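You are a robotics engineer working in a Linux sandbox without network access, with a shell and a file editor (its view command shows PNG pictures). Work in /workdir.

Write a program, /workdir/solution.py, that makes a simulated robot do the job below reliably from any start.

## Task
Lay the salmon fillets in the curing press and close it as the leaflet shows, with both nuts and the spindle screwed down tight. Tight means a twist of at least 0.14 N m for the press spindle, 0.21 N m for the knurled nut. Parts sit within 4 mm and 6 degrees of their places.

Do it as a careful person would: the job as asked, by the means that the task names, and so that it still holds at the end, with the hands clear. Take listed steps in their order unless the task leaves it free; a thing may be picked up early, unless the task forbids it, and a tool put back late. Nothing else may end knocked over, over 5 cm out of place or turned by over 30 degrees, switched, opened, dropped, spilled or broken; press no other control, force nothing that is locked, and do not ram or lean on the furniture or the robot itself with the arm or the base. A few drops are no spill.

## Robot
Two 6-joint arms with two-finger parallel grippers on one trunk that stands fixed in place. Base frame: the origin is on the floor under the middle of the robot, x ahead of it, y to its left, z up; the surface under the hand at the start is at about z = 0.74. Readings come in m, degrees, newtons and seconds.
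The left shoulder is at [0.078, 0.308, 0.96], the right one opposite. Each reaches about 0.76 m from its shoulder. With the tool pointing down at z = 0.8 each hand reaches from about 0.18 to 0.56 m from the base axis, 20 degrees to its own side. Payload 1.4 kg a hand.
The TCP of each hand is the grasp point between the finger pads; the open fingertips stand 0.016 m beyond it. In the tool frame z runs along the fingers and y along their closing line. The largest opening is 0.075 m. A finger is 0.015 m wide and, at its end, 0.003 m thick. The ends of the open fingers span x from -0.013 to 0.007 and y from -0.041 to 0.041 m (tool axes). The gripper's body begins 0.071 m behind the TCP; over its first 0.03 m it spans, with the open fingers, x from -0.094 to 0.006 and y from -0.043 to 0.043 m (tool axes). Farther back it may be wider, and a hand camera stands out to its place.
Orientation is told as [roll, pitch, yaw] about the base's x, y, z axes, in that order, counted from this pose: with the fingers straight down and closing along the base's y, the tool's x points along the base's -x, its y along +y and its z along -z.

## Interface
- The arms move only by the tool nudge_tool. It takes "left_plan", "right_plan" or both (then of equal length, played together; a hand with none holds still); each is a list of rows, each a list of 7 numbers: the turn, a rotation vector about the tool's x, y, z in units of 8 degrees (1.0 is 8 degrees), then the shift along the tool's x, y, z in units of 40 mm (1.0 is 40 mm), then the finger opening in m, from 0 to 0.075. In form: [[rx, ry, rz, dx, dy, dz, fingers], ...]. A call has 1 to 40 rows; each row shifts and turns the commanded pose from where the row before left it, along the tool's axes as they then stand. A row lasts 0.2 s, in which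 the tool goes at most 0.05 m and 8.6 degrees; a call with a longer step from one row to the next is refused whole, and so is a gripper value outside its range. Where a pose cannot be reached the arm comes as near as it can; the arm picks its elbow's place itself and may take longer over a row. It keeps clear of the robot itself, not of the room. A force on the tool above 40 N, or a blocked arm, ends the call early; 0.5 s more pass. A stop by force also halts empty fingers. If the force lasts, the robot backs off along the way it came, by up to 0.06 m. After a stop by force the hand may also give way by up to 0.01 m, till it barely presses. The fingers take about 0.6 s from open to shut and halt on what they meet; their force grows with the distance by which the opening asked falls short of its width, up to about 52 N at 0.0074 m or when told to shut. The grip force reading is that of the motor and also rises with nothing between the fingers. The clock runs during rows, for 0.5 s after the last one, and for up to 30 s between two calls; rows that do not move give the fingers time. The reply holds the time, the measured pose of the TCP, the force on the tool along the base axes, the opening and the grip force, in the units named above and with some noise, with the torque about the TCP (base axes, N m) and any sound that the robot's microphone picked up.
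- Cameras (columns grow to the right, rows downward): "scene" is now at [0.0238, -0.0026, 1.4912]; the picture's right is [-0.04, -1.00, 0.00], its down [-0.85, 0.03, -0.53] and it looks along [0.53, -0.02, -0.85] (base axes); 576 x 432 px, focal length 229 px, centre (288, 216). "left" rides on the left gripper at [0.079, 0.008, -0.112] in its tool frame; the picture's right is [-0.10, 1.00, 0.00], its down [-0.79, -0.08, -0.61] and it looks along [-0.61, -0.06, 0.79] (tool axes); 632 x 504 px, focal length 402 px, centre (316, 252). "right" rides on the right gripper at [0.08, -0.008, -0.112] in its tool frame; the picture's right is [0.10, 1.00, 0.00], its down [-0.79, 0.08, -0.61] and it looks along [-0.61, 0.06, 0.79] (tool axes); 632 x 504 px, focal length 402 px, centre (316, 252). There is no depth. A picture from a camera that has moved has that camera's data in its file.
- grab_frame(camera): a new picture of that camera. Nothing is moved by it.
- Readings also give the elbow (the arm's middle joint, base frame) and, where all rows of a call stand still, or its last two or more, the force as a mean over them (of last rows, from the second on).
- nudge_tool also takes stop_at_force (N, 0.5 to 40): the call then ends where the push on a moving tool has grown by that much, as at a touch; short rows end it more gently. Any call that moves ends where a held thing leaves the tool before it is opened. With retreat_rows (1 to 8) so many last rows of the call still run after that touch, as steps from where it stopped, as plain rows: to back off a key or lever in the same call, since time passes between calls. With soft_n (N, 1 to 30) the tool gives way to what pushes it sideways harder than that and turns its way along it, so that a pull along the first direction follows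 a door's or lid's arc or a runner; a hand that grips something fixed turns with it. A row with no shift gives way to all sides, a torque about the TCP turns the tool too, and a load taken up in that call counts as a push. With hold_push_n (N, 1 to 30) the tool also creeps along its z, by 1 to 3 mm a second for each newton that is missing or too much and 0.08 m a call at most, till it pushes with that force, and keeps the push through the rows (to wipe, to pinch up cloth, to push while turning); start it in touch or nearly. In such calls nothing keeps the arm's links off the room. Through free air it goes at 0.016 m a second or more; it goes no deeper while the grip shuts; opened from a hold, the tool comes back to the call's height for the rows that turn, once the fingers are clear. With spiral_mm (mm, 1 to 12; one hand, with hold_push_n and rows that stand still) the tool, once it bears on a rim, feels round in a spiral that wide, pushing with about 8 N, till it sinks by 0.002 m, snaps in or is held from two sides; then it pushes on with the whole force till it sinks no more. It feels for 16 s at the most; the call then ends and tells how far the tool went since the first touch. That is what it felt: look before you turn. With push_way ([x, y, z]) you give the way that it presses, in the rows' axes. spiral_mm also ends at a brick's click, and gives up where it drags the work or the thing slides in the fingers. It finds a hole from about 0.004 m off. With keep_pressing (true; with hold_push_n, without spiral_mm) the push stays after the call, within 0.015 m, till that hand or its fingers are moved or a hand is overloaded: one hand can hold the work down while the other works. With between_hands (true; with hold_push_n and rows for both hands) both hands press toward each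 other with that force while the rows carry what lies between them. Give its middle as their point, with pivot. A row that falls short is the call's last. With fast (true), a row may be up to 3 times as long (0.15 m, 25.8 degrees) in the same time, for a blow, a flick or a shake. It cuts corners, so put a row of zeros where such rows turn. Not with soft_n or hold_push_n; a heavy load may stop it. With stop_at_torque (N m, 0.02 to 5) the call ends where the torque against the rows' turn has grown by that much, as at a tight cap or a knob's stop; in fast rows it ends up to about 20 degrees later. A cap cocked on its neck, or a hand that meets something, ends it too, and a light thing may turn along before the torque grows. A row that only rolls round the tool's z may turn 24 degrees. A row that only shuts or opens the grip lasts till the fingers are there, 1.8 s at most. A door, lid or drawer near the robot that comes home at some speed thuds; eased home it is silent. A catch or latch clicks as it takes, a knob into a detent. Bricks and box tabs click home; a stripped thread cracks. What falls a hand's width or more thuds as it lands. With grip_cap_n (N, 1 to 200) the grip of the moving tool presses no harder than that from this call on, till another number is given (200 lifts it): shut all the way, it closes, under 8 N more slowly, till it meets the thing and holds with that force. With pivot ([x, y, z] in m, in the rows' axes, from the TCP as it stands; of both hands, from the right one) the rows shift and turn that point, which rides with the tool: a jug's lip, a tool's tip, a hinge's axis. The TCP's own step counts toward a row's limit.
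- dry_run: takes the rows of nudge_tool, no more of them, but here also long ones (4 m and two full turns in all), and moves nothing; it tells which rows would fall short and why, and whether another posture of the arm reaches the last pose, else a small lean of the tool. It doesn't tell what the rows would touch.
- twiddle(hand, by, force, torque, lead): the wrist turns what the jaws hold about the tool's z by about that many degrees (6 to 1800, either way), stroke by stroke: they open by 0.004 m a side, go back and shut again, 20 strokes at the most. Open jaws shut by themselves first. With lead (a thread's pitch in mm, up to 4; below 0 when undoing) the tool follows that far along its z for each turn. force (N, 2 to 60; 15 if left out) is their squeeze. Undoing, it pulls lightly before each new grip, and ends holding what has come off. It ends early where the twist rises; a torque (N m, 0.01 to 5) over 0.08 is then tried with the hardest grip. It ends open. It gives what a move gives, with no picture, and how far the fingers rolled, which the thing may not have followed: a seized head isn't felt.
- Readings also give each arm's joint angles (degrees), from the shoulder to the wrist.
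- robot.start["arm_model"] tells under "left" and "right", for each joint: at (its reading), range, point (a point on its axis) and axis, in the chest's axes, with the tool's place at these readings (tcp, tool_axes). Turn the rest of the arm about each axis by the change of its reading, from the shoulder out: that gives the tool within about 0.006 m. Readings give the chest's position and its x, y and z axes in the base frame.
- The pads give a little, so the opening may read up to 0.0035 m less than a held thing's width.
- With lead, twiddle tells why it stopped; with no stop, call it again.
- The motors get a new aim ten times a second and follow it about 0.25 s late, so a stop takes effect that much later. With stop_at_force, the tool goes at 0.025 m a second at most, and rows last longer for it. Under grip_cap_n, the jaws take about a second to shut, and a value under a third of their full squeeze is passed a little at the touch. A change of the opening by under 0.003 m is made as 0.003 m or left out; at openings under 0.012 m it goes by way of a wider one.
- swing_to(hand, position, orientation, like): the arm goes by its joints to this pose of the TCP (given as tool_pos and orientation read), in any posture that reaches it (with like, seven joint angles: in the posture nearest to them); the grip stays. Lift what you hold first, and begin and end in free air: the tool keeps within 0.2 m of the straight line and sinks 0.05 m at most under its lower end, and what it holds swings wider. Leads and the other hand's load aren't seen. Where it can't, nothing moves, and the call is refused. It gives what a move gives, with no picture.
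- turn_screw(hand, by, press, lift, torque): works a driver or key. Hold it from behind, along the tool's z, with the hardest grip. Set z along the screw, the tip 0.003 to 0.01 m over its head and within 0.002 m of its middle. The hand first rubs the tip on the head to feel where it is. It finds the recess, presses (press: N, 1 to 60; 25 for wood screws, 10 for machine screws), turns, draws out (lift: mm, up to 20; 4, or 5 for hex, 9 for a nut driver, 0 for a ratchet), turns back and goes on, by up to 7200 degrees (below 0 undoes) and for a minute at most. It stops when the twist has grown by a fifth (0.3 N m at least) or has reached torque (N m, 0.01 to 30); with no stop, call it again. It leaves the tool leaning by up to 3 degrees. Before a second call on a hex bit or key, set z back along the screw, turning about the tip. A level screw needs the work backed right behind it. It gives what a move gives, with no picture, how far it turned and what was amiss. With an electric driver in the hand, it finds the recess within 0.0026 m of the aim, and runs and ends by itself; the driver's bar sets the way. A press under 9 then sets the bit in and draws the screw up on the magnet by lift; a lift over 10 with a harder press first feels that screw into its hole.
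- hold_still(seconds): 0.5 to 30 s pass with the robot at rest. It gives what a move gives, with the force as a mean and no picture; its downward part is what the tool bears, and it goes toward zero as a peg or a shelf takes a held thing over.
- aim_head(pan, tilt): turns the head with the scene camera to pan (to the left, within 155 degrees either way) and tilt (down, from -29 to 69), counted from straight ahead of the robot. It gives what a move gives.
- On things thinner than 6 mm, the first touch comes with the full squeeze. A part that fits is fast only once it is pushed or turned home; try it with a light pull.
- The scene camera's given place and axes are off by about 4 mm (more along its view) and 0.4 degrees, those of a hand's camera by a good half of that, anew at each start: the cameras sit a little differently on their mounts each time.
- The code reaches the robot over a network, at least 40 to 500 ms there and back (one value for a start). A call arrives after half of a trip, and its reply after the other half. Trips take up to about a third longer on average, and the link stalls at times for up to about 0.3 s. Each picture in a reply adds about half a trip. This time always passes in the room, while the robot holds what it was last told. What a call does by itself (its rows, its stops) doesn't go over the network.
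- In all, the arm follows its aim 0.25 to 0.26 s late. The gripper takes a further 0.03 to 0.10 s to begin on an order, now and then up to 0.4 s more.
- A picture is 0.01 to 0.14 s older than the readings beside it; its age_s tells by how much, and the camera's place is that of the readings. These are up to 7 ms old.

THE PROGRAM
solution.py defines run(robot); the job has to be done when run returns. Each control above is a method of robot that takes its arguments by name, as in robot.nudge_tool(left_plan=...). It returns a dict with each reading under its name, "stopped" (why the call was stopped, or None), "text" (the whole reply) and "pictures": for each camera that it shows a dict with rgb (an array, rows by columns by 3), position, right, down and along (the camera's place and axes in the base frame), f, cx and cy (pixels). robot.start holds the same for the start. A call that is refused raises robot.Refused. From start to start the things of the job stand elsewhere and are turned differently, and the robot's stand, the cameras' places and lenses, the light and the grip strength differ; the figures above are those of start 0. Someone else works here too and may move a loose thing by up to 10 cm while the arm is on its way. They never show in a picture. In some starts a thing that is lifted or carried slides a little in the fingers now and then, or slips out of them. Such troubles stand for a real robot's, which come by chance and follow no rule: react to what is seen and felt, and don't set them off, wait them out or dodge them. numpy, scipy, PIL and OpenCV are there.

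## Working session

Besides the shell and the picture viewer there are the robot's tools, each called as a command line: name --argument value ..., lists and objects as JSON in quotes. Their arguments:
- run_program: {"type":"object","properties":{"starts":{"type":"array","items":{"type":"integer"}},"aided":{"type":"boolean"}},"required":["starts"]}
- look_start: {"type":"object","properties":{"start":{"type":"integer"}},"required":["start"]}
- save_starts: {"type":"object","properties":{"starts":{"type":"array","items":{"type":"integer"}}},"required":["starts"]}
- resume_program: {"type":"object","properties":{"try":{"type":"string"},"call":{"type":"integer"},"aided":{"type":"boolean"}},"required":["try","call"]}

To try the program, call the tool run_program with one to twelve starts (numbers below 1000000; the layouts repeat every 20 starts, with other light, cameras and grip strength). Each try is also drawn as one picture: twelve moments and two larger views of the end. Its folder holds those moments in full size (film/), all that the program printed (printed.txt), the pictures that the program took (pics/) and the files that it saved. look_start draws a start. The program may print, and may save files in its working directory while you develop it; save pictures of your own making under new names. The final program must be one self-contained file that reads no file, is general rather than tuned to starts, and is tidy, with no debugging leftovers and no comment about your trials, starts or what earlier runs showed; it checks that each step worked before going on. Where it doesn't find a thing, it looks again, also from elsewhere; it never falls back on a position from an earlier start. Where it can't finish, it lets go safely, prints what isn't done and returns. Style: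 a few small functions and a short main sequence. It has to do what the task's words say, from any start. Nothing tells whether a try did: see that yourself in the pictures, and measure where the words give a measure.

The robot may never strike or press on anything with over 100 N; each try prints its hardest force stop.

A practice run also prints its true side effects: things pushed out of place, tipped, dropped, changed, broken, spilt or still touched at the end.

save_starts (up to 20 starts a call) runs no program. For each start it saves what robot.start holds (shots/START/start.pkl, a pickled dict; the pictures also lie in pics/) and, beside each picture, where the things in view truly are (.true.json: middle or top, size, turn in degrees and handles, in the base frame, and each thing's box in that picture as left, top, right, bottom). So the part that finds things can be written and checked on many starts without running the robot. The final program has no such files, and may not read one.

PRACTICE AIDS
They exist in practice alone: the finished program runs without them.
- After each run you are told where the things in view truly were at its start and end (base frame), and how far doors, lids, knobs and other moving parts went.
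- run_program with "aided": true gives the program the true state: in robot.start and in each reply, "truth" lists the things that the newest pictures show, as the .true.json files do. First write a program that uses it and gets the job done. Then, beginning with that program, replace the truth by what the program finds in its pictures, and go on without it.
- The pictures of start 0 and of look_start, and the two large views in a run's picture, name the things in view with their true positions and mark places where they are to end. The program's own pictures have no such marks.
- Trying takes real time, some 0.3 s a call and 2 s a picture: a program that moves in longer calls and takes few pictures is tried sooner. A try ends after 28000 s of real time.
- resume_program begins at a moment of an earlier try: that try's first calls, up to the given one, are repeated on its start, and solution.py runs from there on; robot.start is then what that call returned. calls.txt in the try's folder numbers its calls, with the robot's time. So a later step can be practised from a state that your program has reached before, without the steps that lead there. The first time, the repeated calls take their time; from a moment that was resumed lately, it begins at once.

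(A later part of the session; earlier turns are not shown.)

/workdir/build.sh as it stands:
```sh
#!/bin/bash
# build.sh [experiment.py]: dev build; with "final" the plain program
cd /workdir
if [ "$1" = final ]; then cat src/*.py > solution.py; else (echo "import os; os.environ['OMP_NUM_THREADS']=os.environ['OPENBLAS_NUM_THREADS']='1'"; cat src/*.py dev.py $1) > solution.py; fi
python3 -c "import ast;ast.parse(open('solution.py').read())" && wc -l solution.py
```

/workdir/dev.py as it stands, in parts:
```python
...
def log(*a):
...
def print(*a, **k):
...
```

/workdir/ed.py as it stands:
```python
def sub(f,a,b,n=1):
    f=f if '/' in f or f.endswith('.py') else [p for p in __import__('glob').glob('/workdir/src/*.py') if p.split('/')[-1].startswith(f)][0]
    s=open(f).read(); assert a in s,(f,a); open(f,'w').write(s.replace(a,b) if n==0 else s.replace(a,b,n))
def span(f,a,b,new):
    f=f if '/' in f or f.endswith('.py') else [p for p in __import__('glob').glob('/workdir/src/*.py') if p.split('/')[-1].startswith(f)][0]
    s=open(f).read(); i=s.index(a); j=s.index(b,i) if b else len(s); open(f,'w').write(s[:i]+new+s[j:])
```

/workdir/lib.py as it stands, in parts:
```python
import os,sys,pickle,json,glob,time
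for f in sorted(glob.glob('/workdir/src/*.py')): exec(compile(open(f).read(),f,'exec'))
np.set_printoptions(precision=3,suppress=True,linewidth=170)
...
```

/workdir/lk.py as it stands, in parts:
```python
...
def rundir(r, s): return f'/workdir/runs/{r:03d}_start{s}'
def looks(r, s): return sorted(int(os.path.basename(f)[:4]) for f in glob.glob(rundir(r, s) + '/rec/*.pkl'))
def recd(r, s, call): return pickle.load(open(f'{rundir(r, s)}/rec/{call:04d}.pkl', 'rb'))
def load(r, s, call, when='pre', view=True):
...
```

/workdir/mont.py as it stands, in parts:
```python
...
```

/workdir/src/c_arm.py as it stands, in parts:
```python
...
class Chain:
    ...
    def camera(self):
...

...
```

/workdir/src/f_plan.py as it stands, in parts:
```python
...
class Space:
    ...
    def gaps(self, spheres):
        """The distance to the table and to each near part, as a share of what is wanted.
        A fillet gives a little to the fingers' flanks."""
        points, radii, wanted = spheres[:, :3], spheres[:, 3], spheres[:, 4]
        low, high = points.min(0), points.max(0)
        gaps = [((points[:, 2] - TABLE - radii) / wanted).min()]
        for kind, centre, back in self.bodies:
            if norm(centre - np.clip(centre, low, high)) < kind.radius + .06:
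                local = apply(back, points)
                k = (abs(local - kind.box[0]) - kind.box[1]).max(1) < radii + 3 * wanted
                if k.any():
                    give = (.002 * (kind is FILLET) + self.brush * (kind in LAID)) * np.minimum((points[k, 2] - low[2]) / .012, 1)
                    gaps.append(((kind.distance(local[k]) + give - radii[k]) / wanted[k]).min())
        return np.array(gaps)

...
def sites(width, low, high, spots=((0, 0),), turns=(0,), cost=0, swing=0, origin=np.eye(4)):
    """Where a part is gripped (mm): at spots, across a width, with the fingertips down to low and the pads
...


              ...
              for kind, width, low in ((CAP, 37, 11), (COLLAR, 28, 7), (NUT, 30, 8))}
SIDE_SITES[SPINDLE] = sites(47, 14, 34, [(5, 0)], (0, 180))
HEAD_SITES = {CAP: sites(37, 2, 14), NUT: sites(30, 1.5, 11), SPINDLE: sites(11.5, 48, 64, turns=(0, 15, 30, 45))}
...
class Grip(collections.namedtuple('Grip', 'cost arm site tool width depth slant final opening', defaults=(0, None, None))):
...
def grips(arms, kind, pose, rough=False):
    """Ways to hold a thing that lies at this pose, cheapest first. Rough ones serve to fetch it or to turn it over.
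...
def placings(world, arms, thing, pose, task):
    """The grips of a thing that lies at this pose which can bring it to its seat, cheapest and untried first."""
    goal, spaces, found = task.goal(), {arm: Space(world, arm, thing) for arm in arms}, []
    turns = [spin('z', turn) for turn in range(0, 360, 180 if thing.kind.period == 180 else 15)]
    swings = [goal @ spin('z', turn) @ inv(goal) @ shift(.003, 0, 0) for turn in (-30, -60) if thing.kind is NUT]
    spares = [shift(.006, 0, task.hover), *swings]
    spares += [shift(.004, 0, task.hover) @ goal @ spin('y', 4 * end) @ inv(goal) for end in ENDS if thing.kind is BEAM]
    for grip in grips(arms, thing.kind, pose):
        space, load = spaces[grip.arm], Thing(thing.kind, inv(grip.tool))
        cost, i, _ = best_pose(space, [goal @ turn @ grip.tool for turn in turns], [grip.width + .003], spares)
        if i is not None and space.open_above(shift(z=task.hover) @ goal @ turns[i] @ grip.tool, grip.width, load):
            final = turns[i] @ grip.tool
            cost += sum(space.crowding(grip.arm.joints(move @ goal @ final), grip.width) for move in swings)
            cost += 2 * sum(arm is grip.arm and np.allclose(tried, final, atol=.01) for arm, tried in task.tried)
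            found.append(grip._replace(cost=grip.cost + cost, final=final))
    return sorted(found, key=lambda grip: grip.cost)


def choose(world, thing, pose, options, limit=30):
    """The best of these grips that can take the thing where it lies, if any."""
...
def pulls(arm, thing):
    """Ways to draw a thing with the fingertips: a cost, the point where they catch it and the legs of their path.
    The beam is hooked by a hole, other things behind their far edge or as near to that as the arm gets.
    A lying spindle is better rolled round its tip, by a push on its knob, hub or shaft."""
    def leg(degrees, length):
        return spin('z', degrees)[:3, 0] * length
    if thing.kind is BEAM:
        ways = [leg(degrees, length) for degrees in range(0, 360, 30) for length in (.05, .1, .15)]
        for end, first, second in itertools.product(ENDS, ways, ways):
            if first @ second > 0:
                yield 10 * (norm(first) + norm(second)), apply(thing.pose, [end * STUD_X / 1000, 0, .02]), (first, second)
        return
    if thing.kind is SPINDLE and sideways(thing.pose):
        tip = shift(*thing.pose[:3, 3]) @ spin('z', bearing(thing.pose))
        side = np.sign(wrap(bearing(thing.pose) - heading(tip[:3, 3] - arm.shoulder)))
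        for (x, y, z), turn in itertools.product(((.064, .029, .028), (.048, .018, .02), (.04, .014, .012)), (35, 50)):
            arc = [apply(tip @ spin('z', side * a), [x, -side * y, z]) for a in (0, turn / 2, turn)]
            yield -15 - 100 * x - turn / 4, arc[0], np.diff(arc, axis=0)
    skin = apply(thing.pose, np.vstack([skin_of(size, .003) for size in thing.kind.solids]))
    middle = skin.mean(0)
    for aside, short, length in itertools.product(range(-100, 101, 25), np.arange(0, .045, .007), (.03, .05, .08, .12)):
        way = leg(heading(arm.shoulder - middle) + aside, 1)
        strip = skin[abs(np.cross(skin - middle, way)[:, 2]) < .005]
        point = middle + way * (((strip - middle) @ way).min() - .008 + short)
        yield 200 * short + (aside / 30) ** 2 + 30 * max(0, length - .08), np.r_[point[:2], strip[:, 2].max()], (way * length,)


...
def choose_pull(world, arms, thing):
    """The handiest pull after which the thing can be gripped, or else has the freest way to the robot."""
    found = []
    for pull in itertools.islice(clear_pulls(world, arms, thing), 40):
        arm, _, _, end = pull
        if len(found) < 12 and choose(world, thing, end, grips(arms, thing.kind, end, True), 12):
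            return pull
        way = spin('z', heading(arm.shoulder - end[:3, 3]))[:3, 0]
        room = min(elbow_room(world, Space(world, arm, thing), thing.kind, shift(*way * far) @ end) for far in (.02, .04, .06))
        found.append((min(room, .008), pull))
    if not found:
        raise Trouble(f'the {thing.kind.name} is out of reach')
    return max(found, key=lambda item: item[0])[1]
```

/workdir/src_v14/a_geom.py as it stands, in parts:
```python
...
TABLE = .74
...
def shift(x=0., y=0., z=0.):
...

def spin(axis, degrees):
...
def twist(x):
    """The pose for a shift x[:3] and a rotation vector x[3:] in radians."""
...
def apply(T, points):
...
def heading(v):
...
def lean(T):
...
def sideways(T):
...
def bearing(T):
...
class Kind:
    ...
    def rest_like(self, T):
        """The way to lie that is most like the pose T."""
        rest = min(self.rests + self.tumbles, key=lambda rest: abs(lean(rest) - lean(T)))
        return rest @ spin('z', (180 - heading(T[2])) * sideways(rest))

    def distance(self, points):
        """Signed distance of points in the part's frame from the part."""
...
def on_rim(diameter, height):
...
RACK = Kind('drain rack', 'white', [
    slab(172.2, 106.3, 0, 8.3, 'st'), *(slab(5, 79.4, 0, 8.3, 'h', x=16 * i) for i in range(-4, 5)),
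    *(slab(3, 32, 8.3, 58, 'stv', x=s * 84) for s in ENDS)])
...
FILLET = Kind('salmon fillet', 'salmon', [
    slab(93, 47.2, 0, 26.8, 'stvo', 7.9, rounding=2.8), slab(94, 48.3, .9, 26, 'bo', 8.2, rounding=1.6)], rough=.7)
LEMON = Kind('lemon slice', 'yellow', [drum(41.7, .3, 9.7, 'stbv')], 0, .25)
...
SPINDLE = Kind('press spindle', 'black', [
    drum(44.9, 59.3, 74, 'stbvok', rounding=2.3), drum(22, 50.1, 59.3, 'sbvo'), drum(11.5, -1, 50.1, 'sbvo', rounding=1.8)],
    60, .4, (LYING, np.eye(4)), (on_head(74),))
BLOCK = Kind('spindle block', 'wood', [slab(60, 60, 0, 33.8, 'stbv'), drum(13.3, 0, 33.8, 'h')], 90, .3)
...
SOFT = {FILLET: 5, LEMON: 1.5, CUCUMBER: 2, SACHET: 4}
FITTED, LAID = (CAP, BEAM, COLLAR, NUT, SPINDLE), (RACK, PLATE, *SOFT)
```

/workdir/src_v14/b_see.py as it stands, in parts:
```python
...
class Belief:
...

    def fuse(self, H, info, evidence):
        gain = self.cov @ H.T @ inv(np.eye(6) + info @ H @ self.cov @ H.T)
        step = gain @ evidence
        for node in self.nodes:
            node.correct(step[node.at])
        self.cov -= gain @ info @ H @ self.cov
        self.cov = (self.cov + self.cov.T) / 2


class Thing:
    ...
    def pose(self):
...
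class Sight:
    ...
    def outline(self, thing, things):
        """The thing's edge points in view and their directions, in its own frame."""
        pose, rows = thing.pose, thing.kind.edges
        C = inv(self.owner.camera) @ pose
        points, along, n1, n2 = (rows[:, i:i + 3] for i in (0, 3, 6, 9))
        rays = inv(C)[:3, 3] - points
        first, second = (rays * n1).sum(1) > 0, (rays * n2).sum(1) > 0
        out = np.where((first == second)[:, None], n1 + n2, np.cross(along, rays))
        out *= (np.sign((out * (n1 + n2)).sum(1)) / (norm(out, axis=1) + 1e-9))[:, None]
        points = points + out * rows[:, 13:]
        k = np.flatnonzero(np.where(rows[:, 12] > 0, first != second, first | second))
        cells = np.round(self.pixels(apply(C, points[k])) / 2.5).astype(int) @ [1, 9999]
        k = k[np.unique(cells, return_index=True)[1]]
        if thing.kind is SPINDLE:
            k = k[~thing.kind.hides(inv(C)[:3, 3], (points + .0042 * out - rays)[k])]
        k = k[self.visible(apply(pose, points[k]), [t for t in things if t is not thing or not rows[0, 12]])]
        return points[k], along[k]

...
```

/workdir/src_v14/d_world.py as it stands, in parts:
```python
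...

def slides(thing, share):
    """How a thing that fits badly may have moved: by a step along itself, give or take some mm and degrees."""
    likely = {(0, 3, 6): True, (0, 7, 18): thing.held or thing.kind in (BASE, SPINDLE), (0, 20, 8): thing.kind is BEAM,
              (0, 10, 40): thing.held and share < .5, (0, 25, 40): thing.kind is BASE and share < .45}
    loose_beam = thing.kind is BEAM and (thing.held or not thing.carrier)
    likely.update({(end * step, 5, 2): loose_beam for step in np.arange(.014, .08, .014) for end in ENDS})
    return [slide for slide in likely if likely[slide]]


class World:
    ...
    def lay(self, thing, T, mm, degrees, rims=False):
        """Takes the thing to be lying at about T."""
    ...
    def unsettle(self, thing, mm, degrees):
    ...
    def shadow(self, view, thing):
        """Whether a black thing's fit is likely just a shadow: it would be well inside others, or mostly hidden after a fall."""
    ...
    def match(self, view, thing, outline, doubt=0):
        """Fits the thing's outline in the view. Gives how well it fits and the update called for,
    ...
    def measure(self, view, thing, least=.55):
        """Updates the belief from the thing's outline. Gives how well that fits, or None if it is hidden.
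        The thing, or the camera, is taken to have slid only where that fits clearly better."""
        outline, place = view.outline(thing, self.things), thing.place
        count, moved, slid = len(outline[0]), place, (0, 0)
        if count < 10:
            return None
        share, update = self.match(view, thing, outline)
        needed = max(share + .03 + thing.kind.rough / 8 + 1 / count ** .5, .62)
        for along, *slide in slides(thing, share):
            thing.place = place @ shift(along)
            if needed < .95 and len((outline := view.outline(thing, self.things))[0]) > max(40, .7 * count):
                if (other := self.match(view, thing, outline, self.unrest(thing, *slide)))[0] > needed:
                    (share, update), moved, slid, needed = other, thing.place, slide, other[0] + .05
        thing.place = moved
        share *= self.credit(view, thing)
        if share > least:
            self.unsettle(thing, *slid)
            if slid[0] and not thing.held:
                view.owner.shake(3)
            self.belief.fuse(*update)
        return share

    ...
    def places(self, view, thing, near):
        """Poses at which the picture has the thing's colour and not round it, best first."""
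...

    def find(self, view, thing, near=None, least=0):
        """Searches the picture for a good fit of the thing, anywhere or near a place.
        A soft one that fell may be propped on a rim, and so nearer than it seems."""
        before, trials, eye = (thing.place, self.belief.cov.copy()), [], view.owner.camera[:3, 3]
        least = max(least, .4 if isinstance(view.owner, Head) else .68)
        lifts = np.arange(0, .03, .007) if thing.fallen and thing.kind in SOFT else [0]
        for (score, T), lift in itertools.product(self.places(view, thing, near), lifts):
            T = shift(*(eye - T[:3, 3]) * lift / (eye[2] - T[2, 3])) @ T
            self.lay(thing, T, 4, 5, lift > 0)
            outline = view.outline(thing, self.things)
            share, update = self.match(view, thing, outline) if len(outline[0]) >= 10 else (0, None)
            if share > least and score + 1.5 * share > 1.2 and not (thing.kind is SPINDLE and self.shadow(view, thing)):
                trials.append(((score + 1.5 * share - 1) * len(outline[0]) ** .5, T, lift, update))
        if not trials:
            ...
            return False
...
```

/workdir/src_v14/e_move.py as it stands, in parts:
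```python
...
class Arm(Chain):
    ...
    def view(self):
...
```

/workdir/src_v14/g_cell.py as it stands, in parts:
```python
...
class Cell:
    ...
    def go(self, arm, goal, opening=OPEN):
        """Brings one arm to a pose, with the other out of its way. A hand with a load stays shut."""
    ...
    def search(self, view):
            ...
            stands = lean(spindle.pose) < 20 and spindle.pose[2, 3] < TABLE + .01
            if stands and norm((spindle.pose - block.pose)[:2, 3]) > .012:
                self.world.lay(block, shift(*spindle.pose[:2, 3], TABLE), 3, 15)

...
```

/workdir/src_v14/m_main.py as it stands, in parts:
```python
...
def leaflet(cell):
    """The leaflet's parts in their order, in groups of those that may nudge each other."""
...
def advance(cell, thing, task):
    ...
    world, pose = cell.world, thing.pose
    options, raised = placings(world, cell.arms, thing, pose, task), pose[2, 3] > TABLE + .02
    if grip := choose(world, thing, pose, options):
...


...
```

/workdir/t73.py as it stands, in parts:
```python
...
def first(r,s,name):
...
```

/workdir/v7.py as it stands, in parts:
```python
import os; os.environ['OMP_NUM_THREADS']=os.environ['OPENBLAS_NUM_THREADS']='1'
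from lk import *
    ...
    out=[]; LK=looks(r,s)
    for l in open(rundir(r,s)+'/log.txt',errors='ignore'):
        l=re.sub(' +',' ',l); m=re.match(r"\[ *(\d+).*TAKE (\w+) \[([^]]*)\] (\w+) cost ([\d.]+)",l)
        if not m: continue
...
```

```bash
cd /workdir && python3 - <<'E'
from ed import *
sub('f',"A fillet gives a little to the fingers' flanks.","A fillet or the rack gives a little to the fingers' flanks.")
sub('f',"""                    give = (.002 * (kind is FILLET) + self.brush * (kind in LAID)) * np.minimum((points[k, 2] - low[2]) / .012, 1)
                    gaps.append(((kind.distance(local[k]) + give - radii[k]) / wanted[k]).min())""",
"""                    give = .002 * (kind in (FILLET, RACK)) + self.brush * (kind in LAID)
                    give *= np.minimum((points[k, 2] - low[2]) / .012, 1)
                    gaps.append(((kind.distance(local[k]) + give - radii[k]) / wanted[k]).min())""")
sub('b',"(points + .0042 * out - rays)[k])]","(points + .0042 * out - rays * (points[:, 2:] > .048))[k])]")
sub('b',"""    def fuse(self, H, info, evidence):
        gain = self.cov @ H.T @ inv(np.eye(6) + info @ H @ self.cov @ H.T)
""","""    def gain(self, H, info):
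        return self.cov @ H.T @ inv(np.eye(6) + info @ H @ self.cov @ H.T)

    def fuse(self, H, info, evidence):
        gain = self.gain(H, info)
""")
span('d',"    def find(self, view",None,'''    def trial(self, view, thing, score, T, lifted):
        """Fits the thing at about T, where its colour has this score."""
        self.lay(thing, T, 4, 5, lifted)
        outline = view.outline(thing, self.things)
        if len(outline[0]) >= 10 and not (thing.kind is SPINDLE and self.shadow(view, thing)):
            share, update = self.match(view, thing, outline)
            fitted = thing.pose @ twist(self.belief.gain(*update[:2])[thing.at] @ update[2])
            yield Trial((score + 1.5 * share - 1) * len(outline[0]) ** .5, score, share, T, fitted, lifted, update)

    def find(self, view, thing, near=None, least=0):
        """Searches the picture for a good fit of the thing, anywhere or near a place; the best fits get a second go.
        A soft thing that fell may be propped on a rim, and so nearer than it seems."""
        before, trials, eye = (thing.place, self.belief.cov.copy()), [], view.owner.camera[:3, 3]
        close = view.owner.name != 'scene'
        least = max(least, .68 if close else .4)
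        lifts = np.arange(0, .03, .007) if thing.fallen and thing.kind in SOFT else [0]
        for (score, T), lift in itertools.product(self.places(view, thing, near), lifts):
            trials += self.trial(view, thing, score, shift(*(eye - T[:3, 3]) * lift / (eye[2] - T[2, 3])) @ T, lift > 0)
        for trial in sorted(trials, key=lambda trial: -trial.worth)[:6 * close]:
            trials += self.trial(view, thing, trial.score, trial.fitted, trial.lifted)
        trials = [trial for trial in trials if trial.share > least and trial.score + 1.5 * trial.share > 1.2]
        if not trials:
            thing.place, self.belief.cov = before
            return False
        best = max(trials, key=lambda trial: trial.worth)
        self.lay(thing, best.start, 30, 10, best.lifted)
        self.belief.fuse(*best.update)
        self.unsettle(thing, 700 * norm(best.start[:3, 3] - eye) / view.f, 2)
        self.things += [thing] * (thing not in self.things)
        return True
''')
sub('d',"\n\n\ndef slides(","\nTrial = collections.namedtuple('Trial', 'worth score share start fitted lifted update')\n\n\ndef slides(")
sub('d',"        if count < 10:\n            return None","        if count < (22 if thing.held and thing.carrier is not view.owner else 10):\n            return None")
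sub('g',"if stands and norm(","if stands and not spindle.fallen and norm(")
sub('a',"8.2, rounding=1.6)], rough=.7)","8.2, rounding=1.6)], rough=.7,\n    tumbles=(on_rim(48, 27) @ spin('z', 90),))")
sub('a',"(180 - heading(T[2])) * sideways(rest)","(heading(rest[2]) - heading(T[2])) * sideways(rest)")
sub('f',"SIDE_SITES[SPINDLE] = sites(47, 14, 34, [(5, 0)], (0, 180))","SIDE_SITES.update({SPINDLE: sites(47, 14, 34, [(5, 0)], (0, 180)), FILLET: []})")
sub('f',"""by a push on its knob, hub or shaft.\"\"\"""","""by a push on its knob, hub or shaft. A fillet on its side is tipped over.\"\"\"""")
sub('f',"""    middle = skin.mean(0)
    for aside, short""","""    middle = skin.mean(0)
    if thing.kind is FILLET and sideways(thing.pose):
        yield -60, np.r_[middle[:2], middle[2] + .02] + leg(bearing(thing.pose), .024), (-leg(bearing(thing.pose), .045),)
    for aside, short""")
sub('m',"placings(world, cell.arms, thing, pose, task), pose[2, 3] > TABLE + .02","placings(world, cell.arms, thing, pose, task), apply(pose, thing.kind.skin)[:, 2].min() > TABLE + .015")
sub('f',"""            cost += 2 * sum(arm is grip.arm""","""            cost += 6 * max(0, grip.arm.side * (goal @ final)[1, 2]) * (thing.kind is SPINDLE)
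            cost += 2 * sum(arm is grip.arm""")
sub('f',"""which can bring it to its seat, cheapest and untried first.\"\"\"""","""which can bring it to its seat, cheapest and untried first.
    The hand with the spindle had better not stand between it and the hand that watches.\"\"\"""")
E
grep -n -A3 -E "^def (sideways|bearing|lean|level)" src/a_geom.py; cat > v8.py <<'E'
from lk import *
ims=[]
for s,kind,cs in ((224,SPINDLE,(1108,1110,1114,1116,1118,1124,1126,1130)),(230,FILLET,(203,207,211,213,219,229,231,253))):
  for c in cs:
    cell,arm,v,R=load(45,s,c); w=cell.world; w.things=[x for x in w.things if x.kind is not BLOCK]
    t=[x for x in cell.stock if x.kind is kind and not x.carrier][0]; t.fallen=c!=1108; t0=time.time()
    ok=w.find(v,t,t.pose[:3,3]); sh=w.measure(v,t)
    print(s,c,ok,(apply(t.pose,t.kind.box[0])*1000).round(),round(lean(t.pose)),round(bearing(t.pose)),sh and round(sh,2),'%.1fs'%(time.time()-t0))
E
python3 v8.py; python3 -c "
from lk import *
print([x for x in recd(45,230,203)['truth'] if 'salmon' in x['name']])"
```

```text
75:def lean(T):
76-    return np.degrees(np.arccos(np.clip(T[2, 2], -1, 1)))
77-
78-
79:def sideways(T):
80-    return abs(T[2, 2]) < .7
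81-
82-
83:def bearing(T):
84-    return heading(T[:3, 2 if sideways(T) else 0])
85-
86-
87:def level(T, z):
88-    """T set flat at the height z."""
89-    return shift(T[0, 3], T[1, 3], z) @ spin('z', heading(T[:3, 0]))
90-
224 1108 True [ 711. -281.  756.] 74 -22 0.89 3.1s
224 1110 True [ 714. -278.  757.] 73 -22 0.86 4.1s
224 1114 True [ 712. -279.  755.] 75 -22 0.87 2.6s
224 1116 True [ 710. -282.  756.] 74 -21 0.89 3.9s
224 1118 True [ 715. -279.  756.] 74 -21 0.93 3.8s
224 1124 True [ 711. -279.  756.] 73 -22 0.82 4.1s
224 1126 True [ 712. -282.  756.] 74 -23 0.83 3.9s
224 1130 False [ 757. -307.  756.] 74 139 0.37 4.8s
230 203 True [ 387. -332.  772.] 89 -160 0.86 13.4s
230 207 True [ 424. -347.  771.] 89 146 0.85 19.8s
230 211 True [ 425. -344.  772.] 95 -34 0.84 12.0s
230 213 True [ 425. -349.  773.] 85 146 0.89 17.9s
230 219 True [ 425. -345.  771.] 96 -34 0.85 10.1s
230 229 True [ 424. -344.  772.] 89 146 0.86 14.4s
230 231 False [ 433. -349.  759.] 15 56 0.3 10.4s
230 253 True [ 457. -336.  759.] 3 66 0.7 17.5s
[{'name': 'salmon fillet', 'centre': [0.48, 0.014, 0.789], 'size': [0.049, 0.096, 0.026], 'yaw': -85.0, 'tilt': 0, 'foot_top_z': [0.776, 0.802]}, {'name': 'salmon fillet', 'centre': [0.39, -0.329, 0.772], 'size': [0.049, 0.096, 0.026], 'yaw': -167.0, 'tilt': 97, 'foot_top_z': [0.746, 0.798]}]
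```

```bash
cd /workdir && cat > v9.py <<'E'
import os; os.environ['OMP_NUM_THREADS']=os.environ['OPENBLAS_NUM_THREADS']='1'
from lk import *
import re
if sys.argv[1]=='p':
  for c in (203,229):
    cell,arm,v,R=load(45,230,c); w=cell.world; t=[x for x in cell.stock if x.kind is FILLET and not x.carrier][0]; t.fallen=True; w.find(v,t,t.pose[:3,3]); t0=time.time()
    task=leaflet(cell)[1][2]; print(placings(w,cell.arms,t,t.pose,task), grips(cell.arms,FILLET,t.pose,True), apply(t.pose,FILLET.skin)[:,2].min())
    a,catch,path,end=choose_pull(w,cell.arms,t); print(a.name,apply(t.pose,FILLET.box[0]),bearing(t.pose),path,time.time()-t0); t.fallen=False
n=0
for s in map(int,sys.argv[2:]):
    LK=looks(45,s)
    for l in open(rundir(45,s)+'/log.txt',errors='ignore'):
        m=re.match(r"\[ *(\d+).*TAKE (\w+) \[([^]]*)\]",l)
        if not m: continue
        c=max(x for x in LK if x<=int(m[1])); cell,arm,v,R=load(45,s,c,'post'); w=cell.world
        p=np.array(m[3].split(),float)/1000; t=min(w.things,key=lambda t:norm(t.pose[:3,3]-p)); P=t.pose.copy(); ok=w.find(v,t,p); n+=1
        e=t.kind.distance(apply(inv(P)@t.pose,t.kind.skin)).max()*1000
        if not ok or e>4: print(s,c,t.kind.name,ok,round(e,1))
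print(n)
E
time (python3 v9.py p 200 219 > o1.txt 2>&1 &  python3 v9.py - 225 226 228 233 > o2.txt 2>&1; wait); cat o1.txt o2.txt
```

```text
[] [] 0.7479834071415473
left [ 0.3869 -0.3322  0.7721] -159.88485734497826 [[ 0.3644 -0.3404  0.7921]
 [ 0.4066 -0.325   0.7921]] 26.500116109848022
[] [] 0.747703854451676
right [ 0.4239 -0.3441  0.772 ] 145.33306577624745 [[ 0.4369 -0.364   0.7958]
 [ 0.3933 -0.297   0.7958]] 34.053351640701294
200 195 juniper sachet False 0.0
200 335 lemon slice False 0.0
200 403 lemon slice False 0.0
200 1183 press spindle False 0.0
219 82 drain rack False 0.0
219 525 press plate False 0.0
219 571 thrust cap False 0.0
219 632 press beam True 8.2
219 1113 press spindle True 4.1
43
225 114 salmon fillet True 4.3
225 251 juniper sachet False 0.0
226 110 salmon fillet True 7.8
226 466 thrust cap False 0.0
226 528 press beam True 26.9
226 550 press beam True 13.3
228 149 salmon fillet True 6.1
228 472 press plate False 0.0
233 114 salmon fillet True 8.7
233 237 cucumber slice False 0.0
233 285 lemon slice True 9.3
233 452 press plate True 125.5
233 598 press beam True 26.0
233 1097 press spindle True 32.0
82
real	2m21.166s
user	3m51.713s
sys	0m0.266s
```

```bash
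cd /workdir && python3 - <<'E'
from ed import *
sub('f',"""        if len(found) < 12 and choose(world, thing, end, grips(arms, thing.kind, end, True), 12):""","""        options = grips(arms, thing.kind, end, True)
        if not options or len(found) < 12 and choose(world, thing, end, options, 12):""")
E
sed -i "s#glob.glob('/workdir/src/\*.py')#glob.glob('/workdir/'+os.environ.get('SRC','src')+'/*.py')#" lib.py; (SRC=src_v14 python3 v9.py - 200 219 > o1.txt 2>&1 &  SRC=src_v14 python3 v9.py - 225 226 228 233 > o2.txt 2>&1; wait); cat o1.txt o2.txt | tr '\n' ';'
```

```text
200 195 juniper sachet False 0.0;200 335 lemon slice False 0.0;200 403 lemon slice False 0.0;200 1183 press spindle False 0.0;219 82 drain rack False 0.0;219 525 press plate False 0.0;219 571 thrust cap False 0.0;219 621 press beam True 6.7;219 632 press beam True 8.1;219 1113 press spindle False 0.0;43;225 114 salmon fillet True 4.3;225 251 juniper sachet False 0.0;226 110 salmon fillet True 7.8;226 466 thrust cap False 0.0;226 528 press beam True 27.0;226 550 press beam True 13.4;226 1134 press spindle False 0.0;228 149 salmon fillet True 6.1;228 472 press plate False 0.0;233 114 salmon fillet True 8.8;233 237 cucumber slice False 0.0;233 285 lemon slice True 9.3;233 452 press plate True 125.5;233 598 press beam True 25.9;233 1097 press spindle True 30.8;82;
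```

```bash
cd /workdir && ./build.sh x0.py && cp -r src src_v15 && (timeout 560 python3 mock.py 17 2>&1 | tail -4 | cut -c1-200)
```

```text
2424 solution.py
Stopped, as the knurled nut is not tight. Not done: knurled nut, knurled nut, press spindle
```

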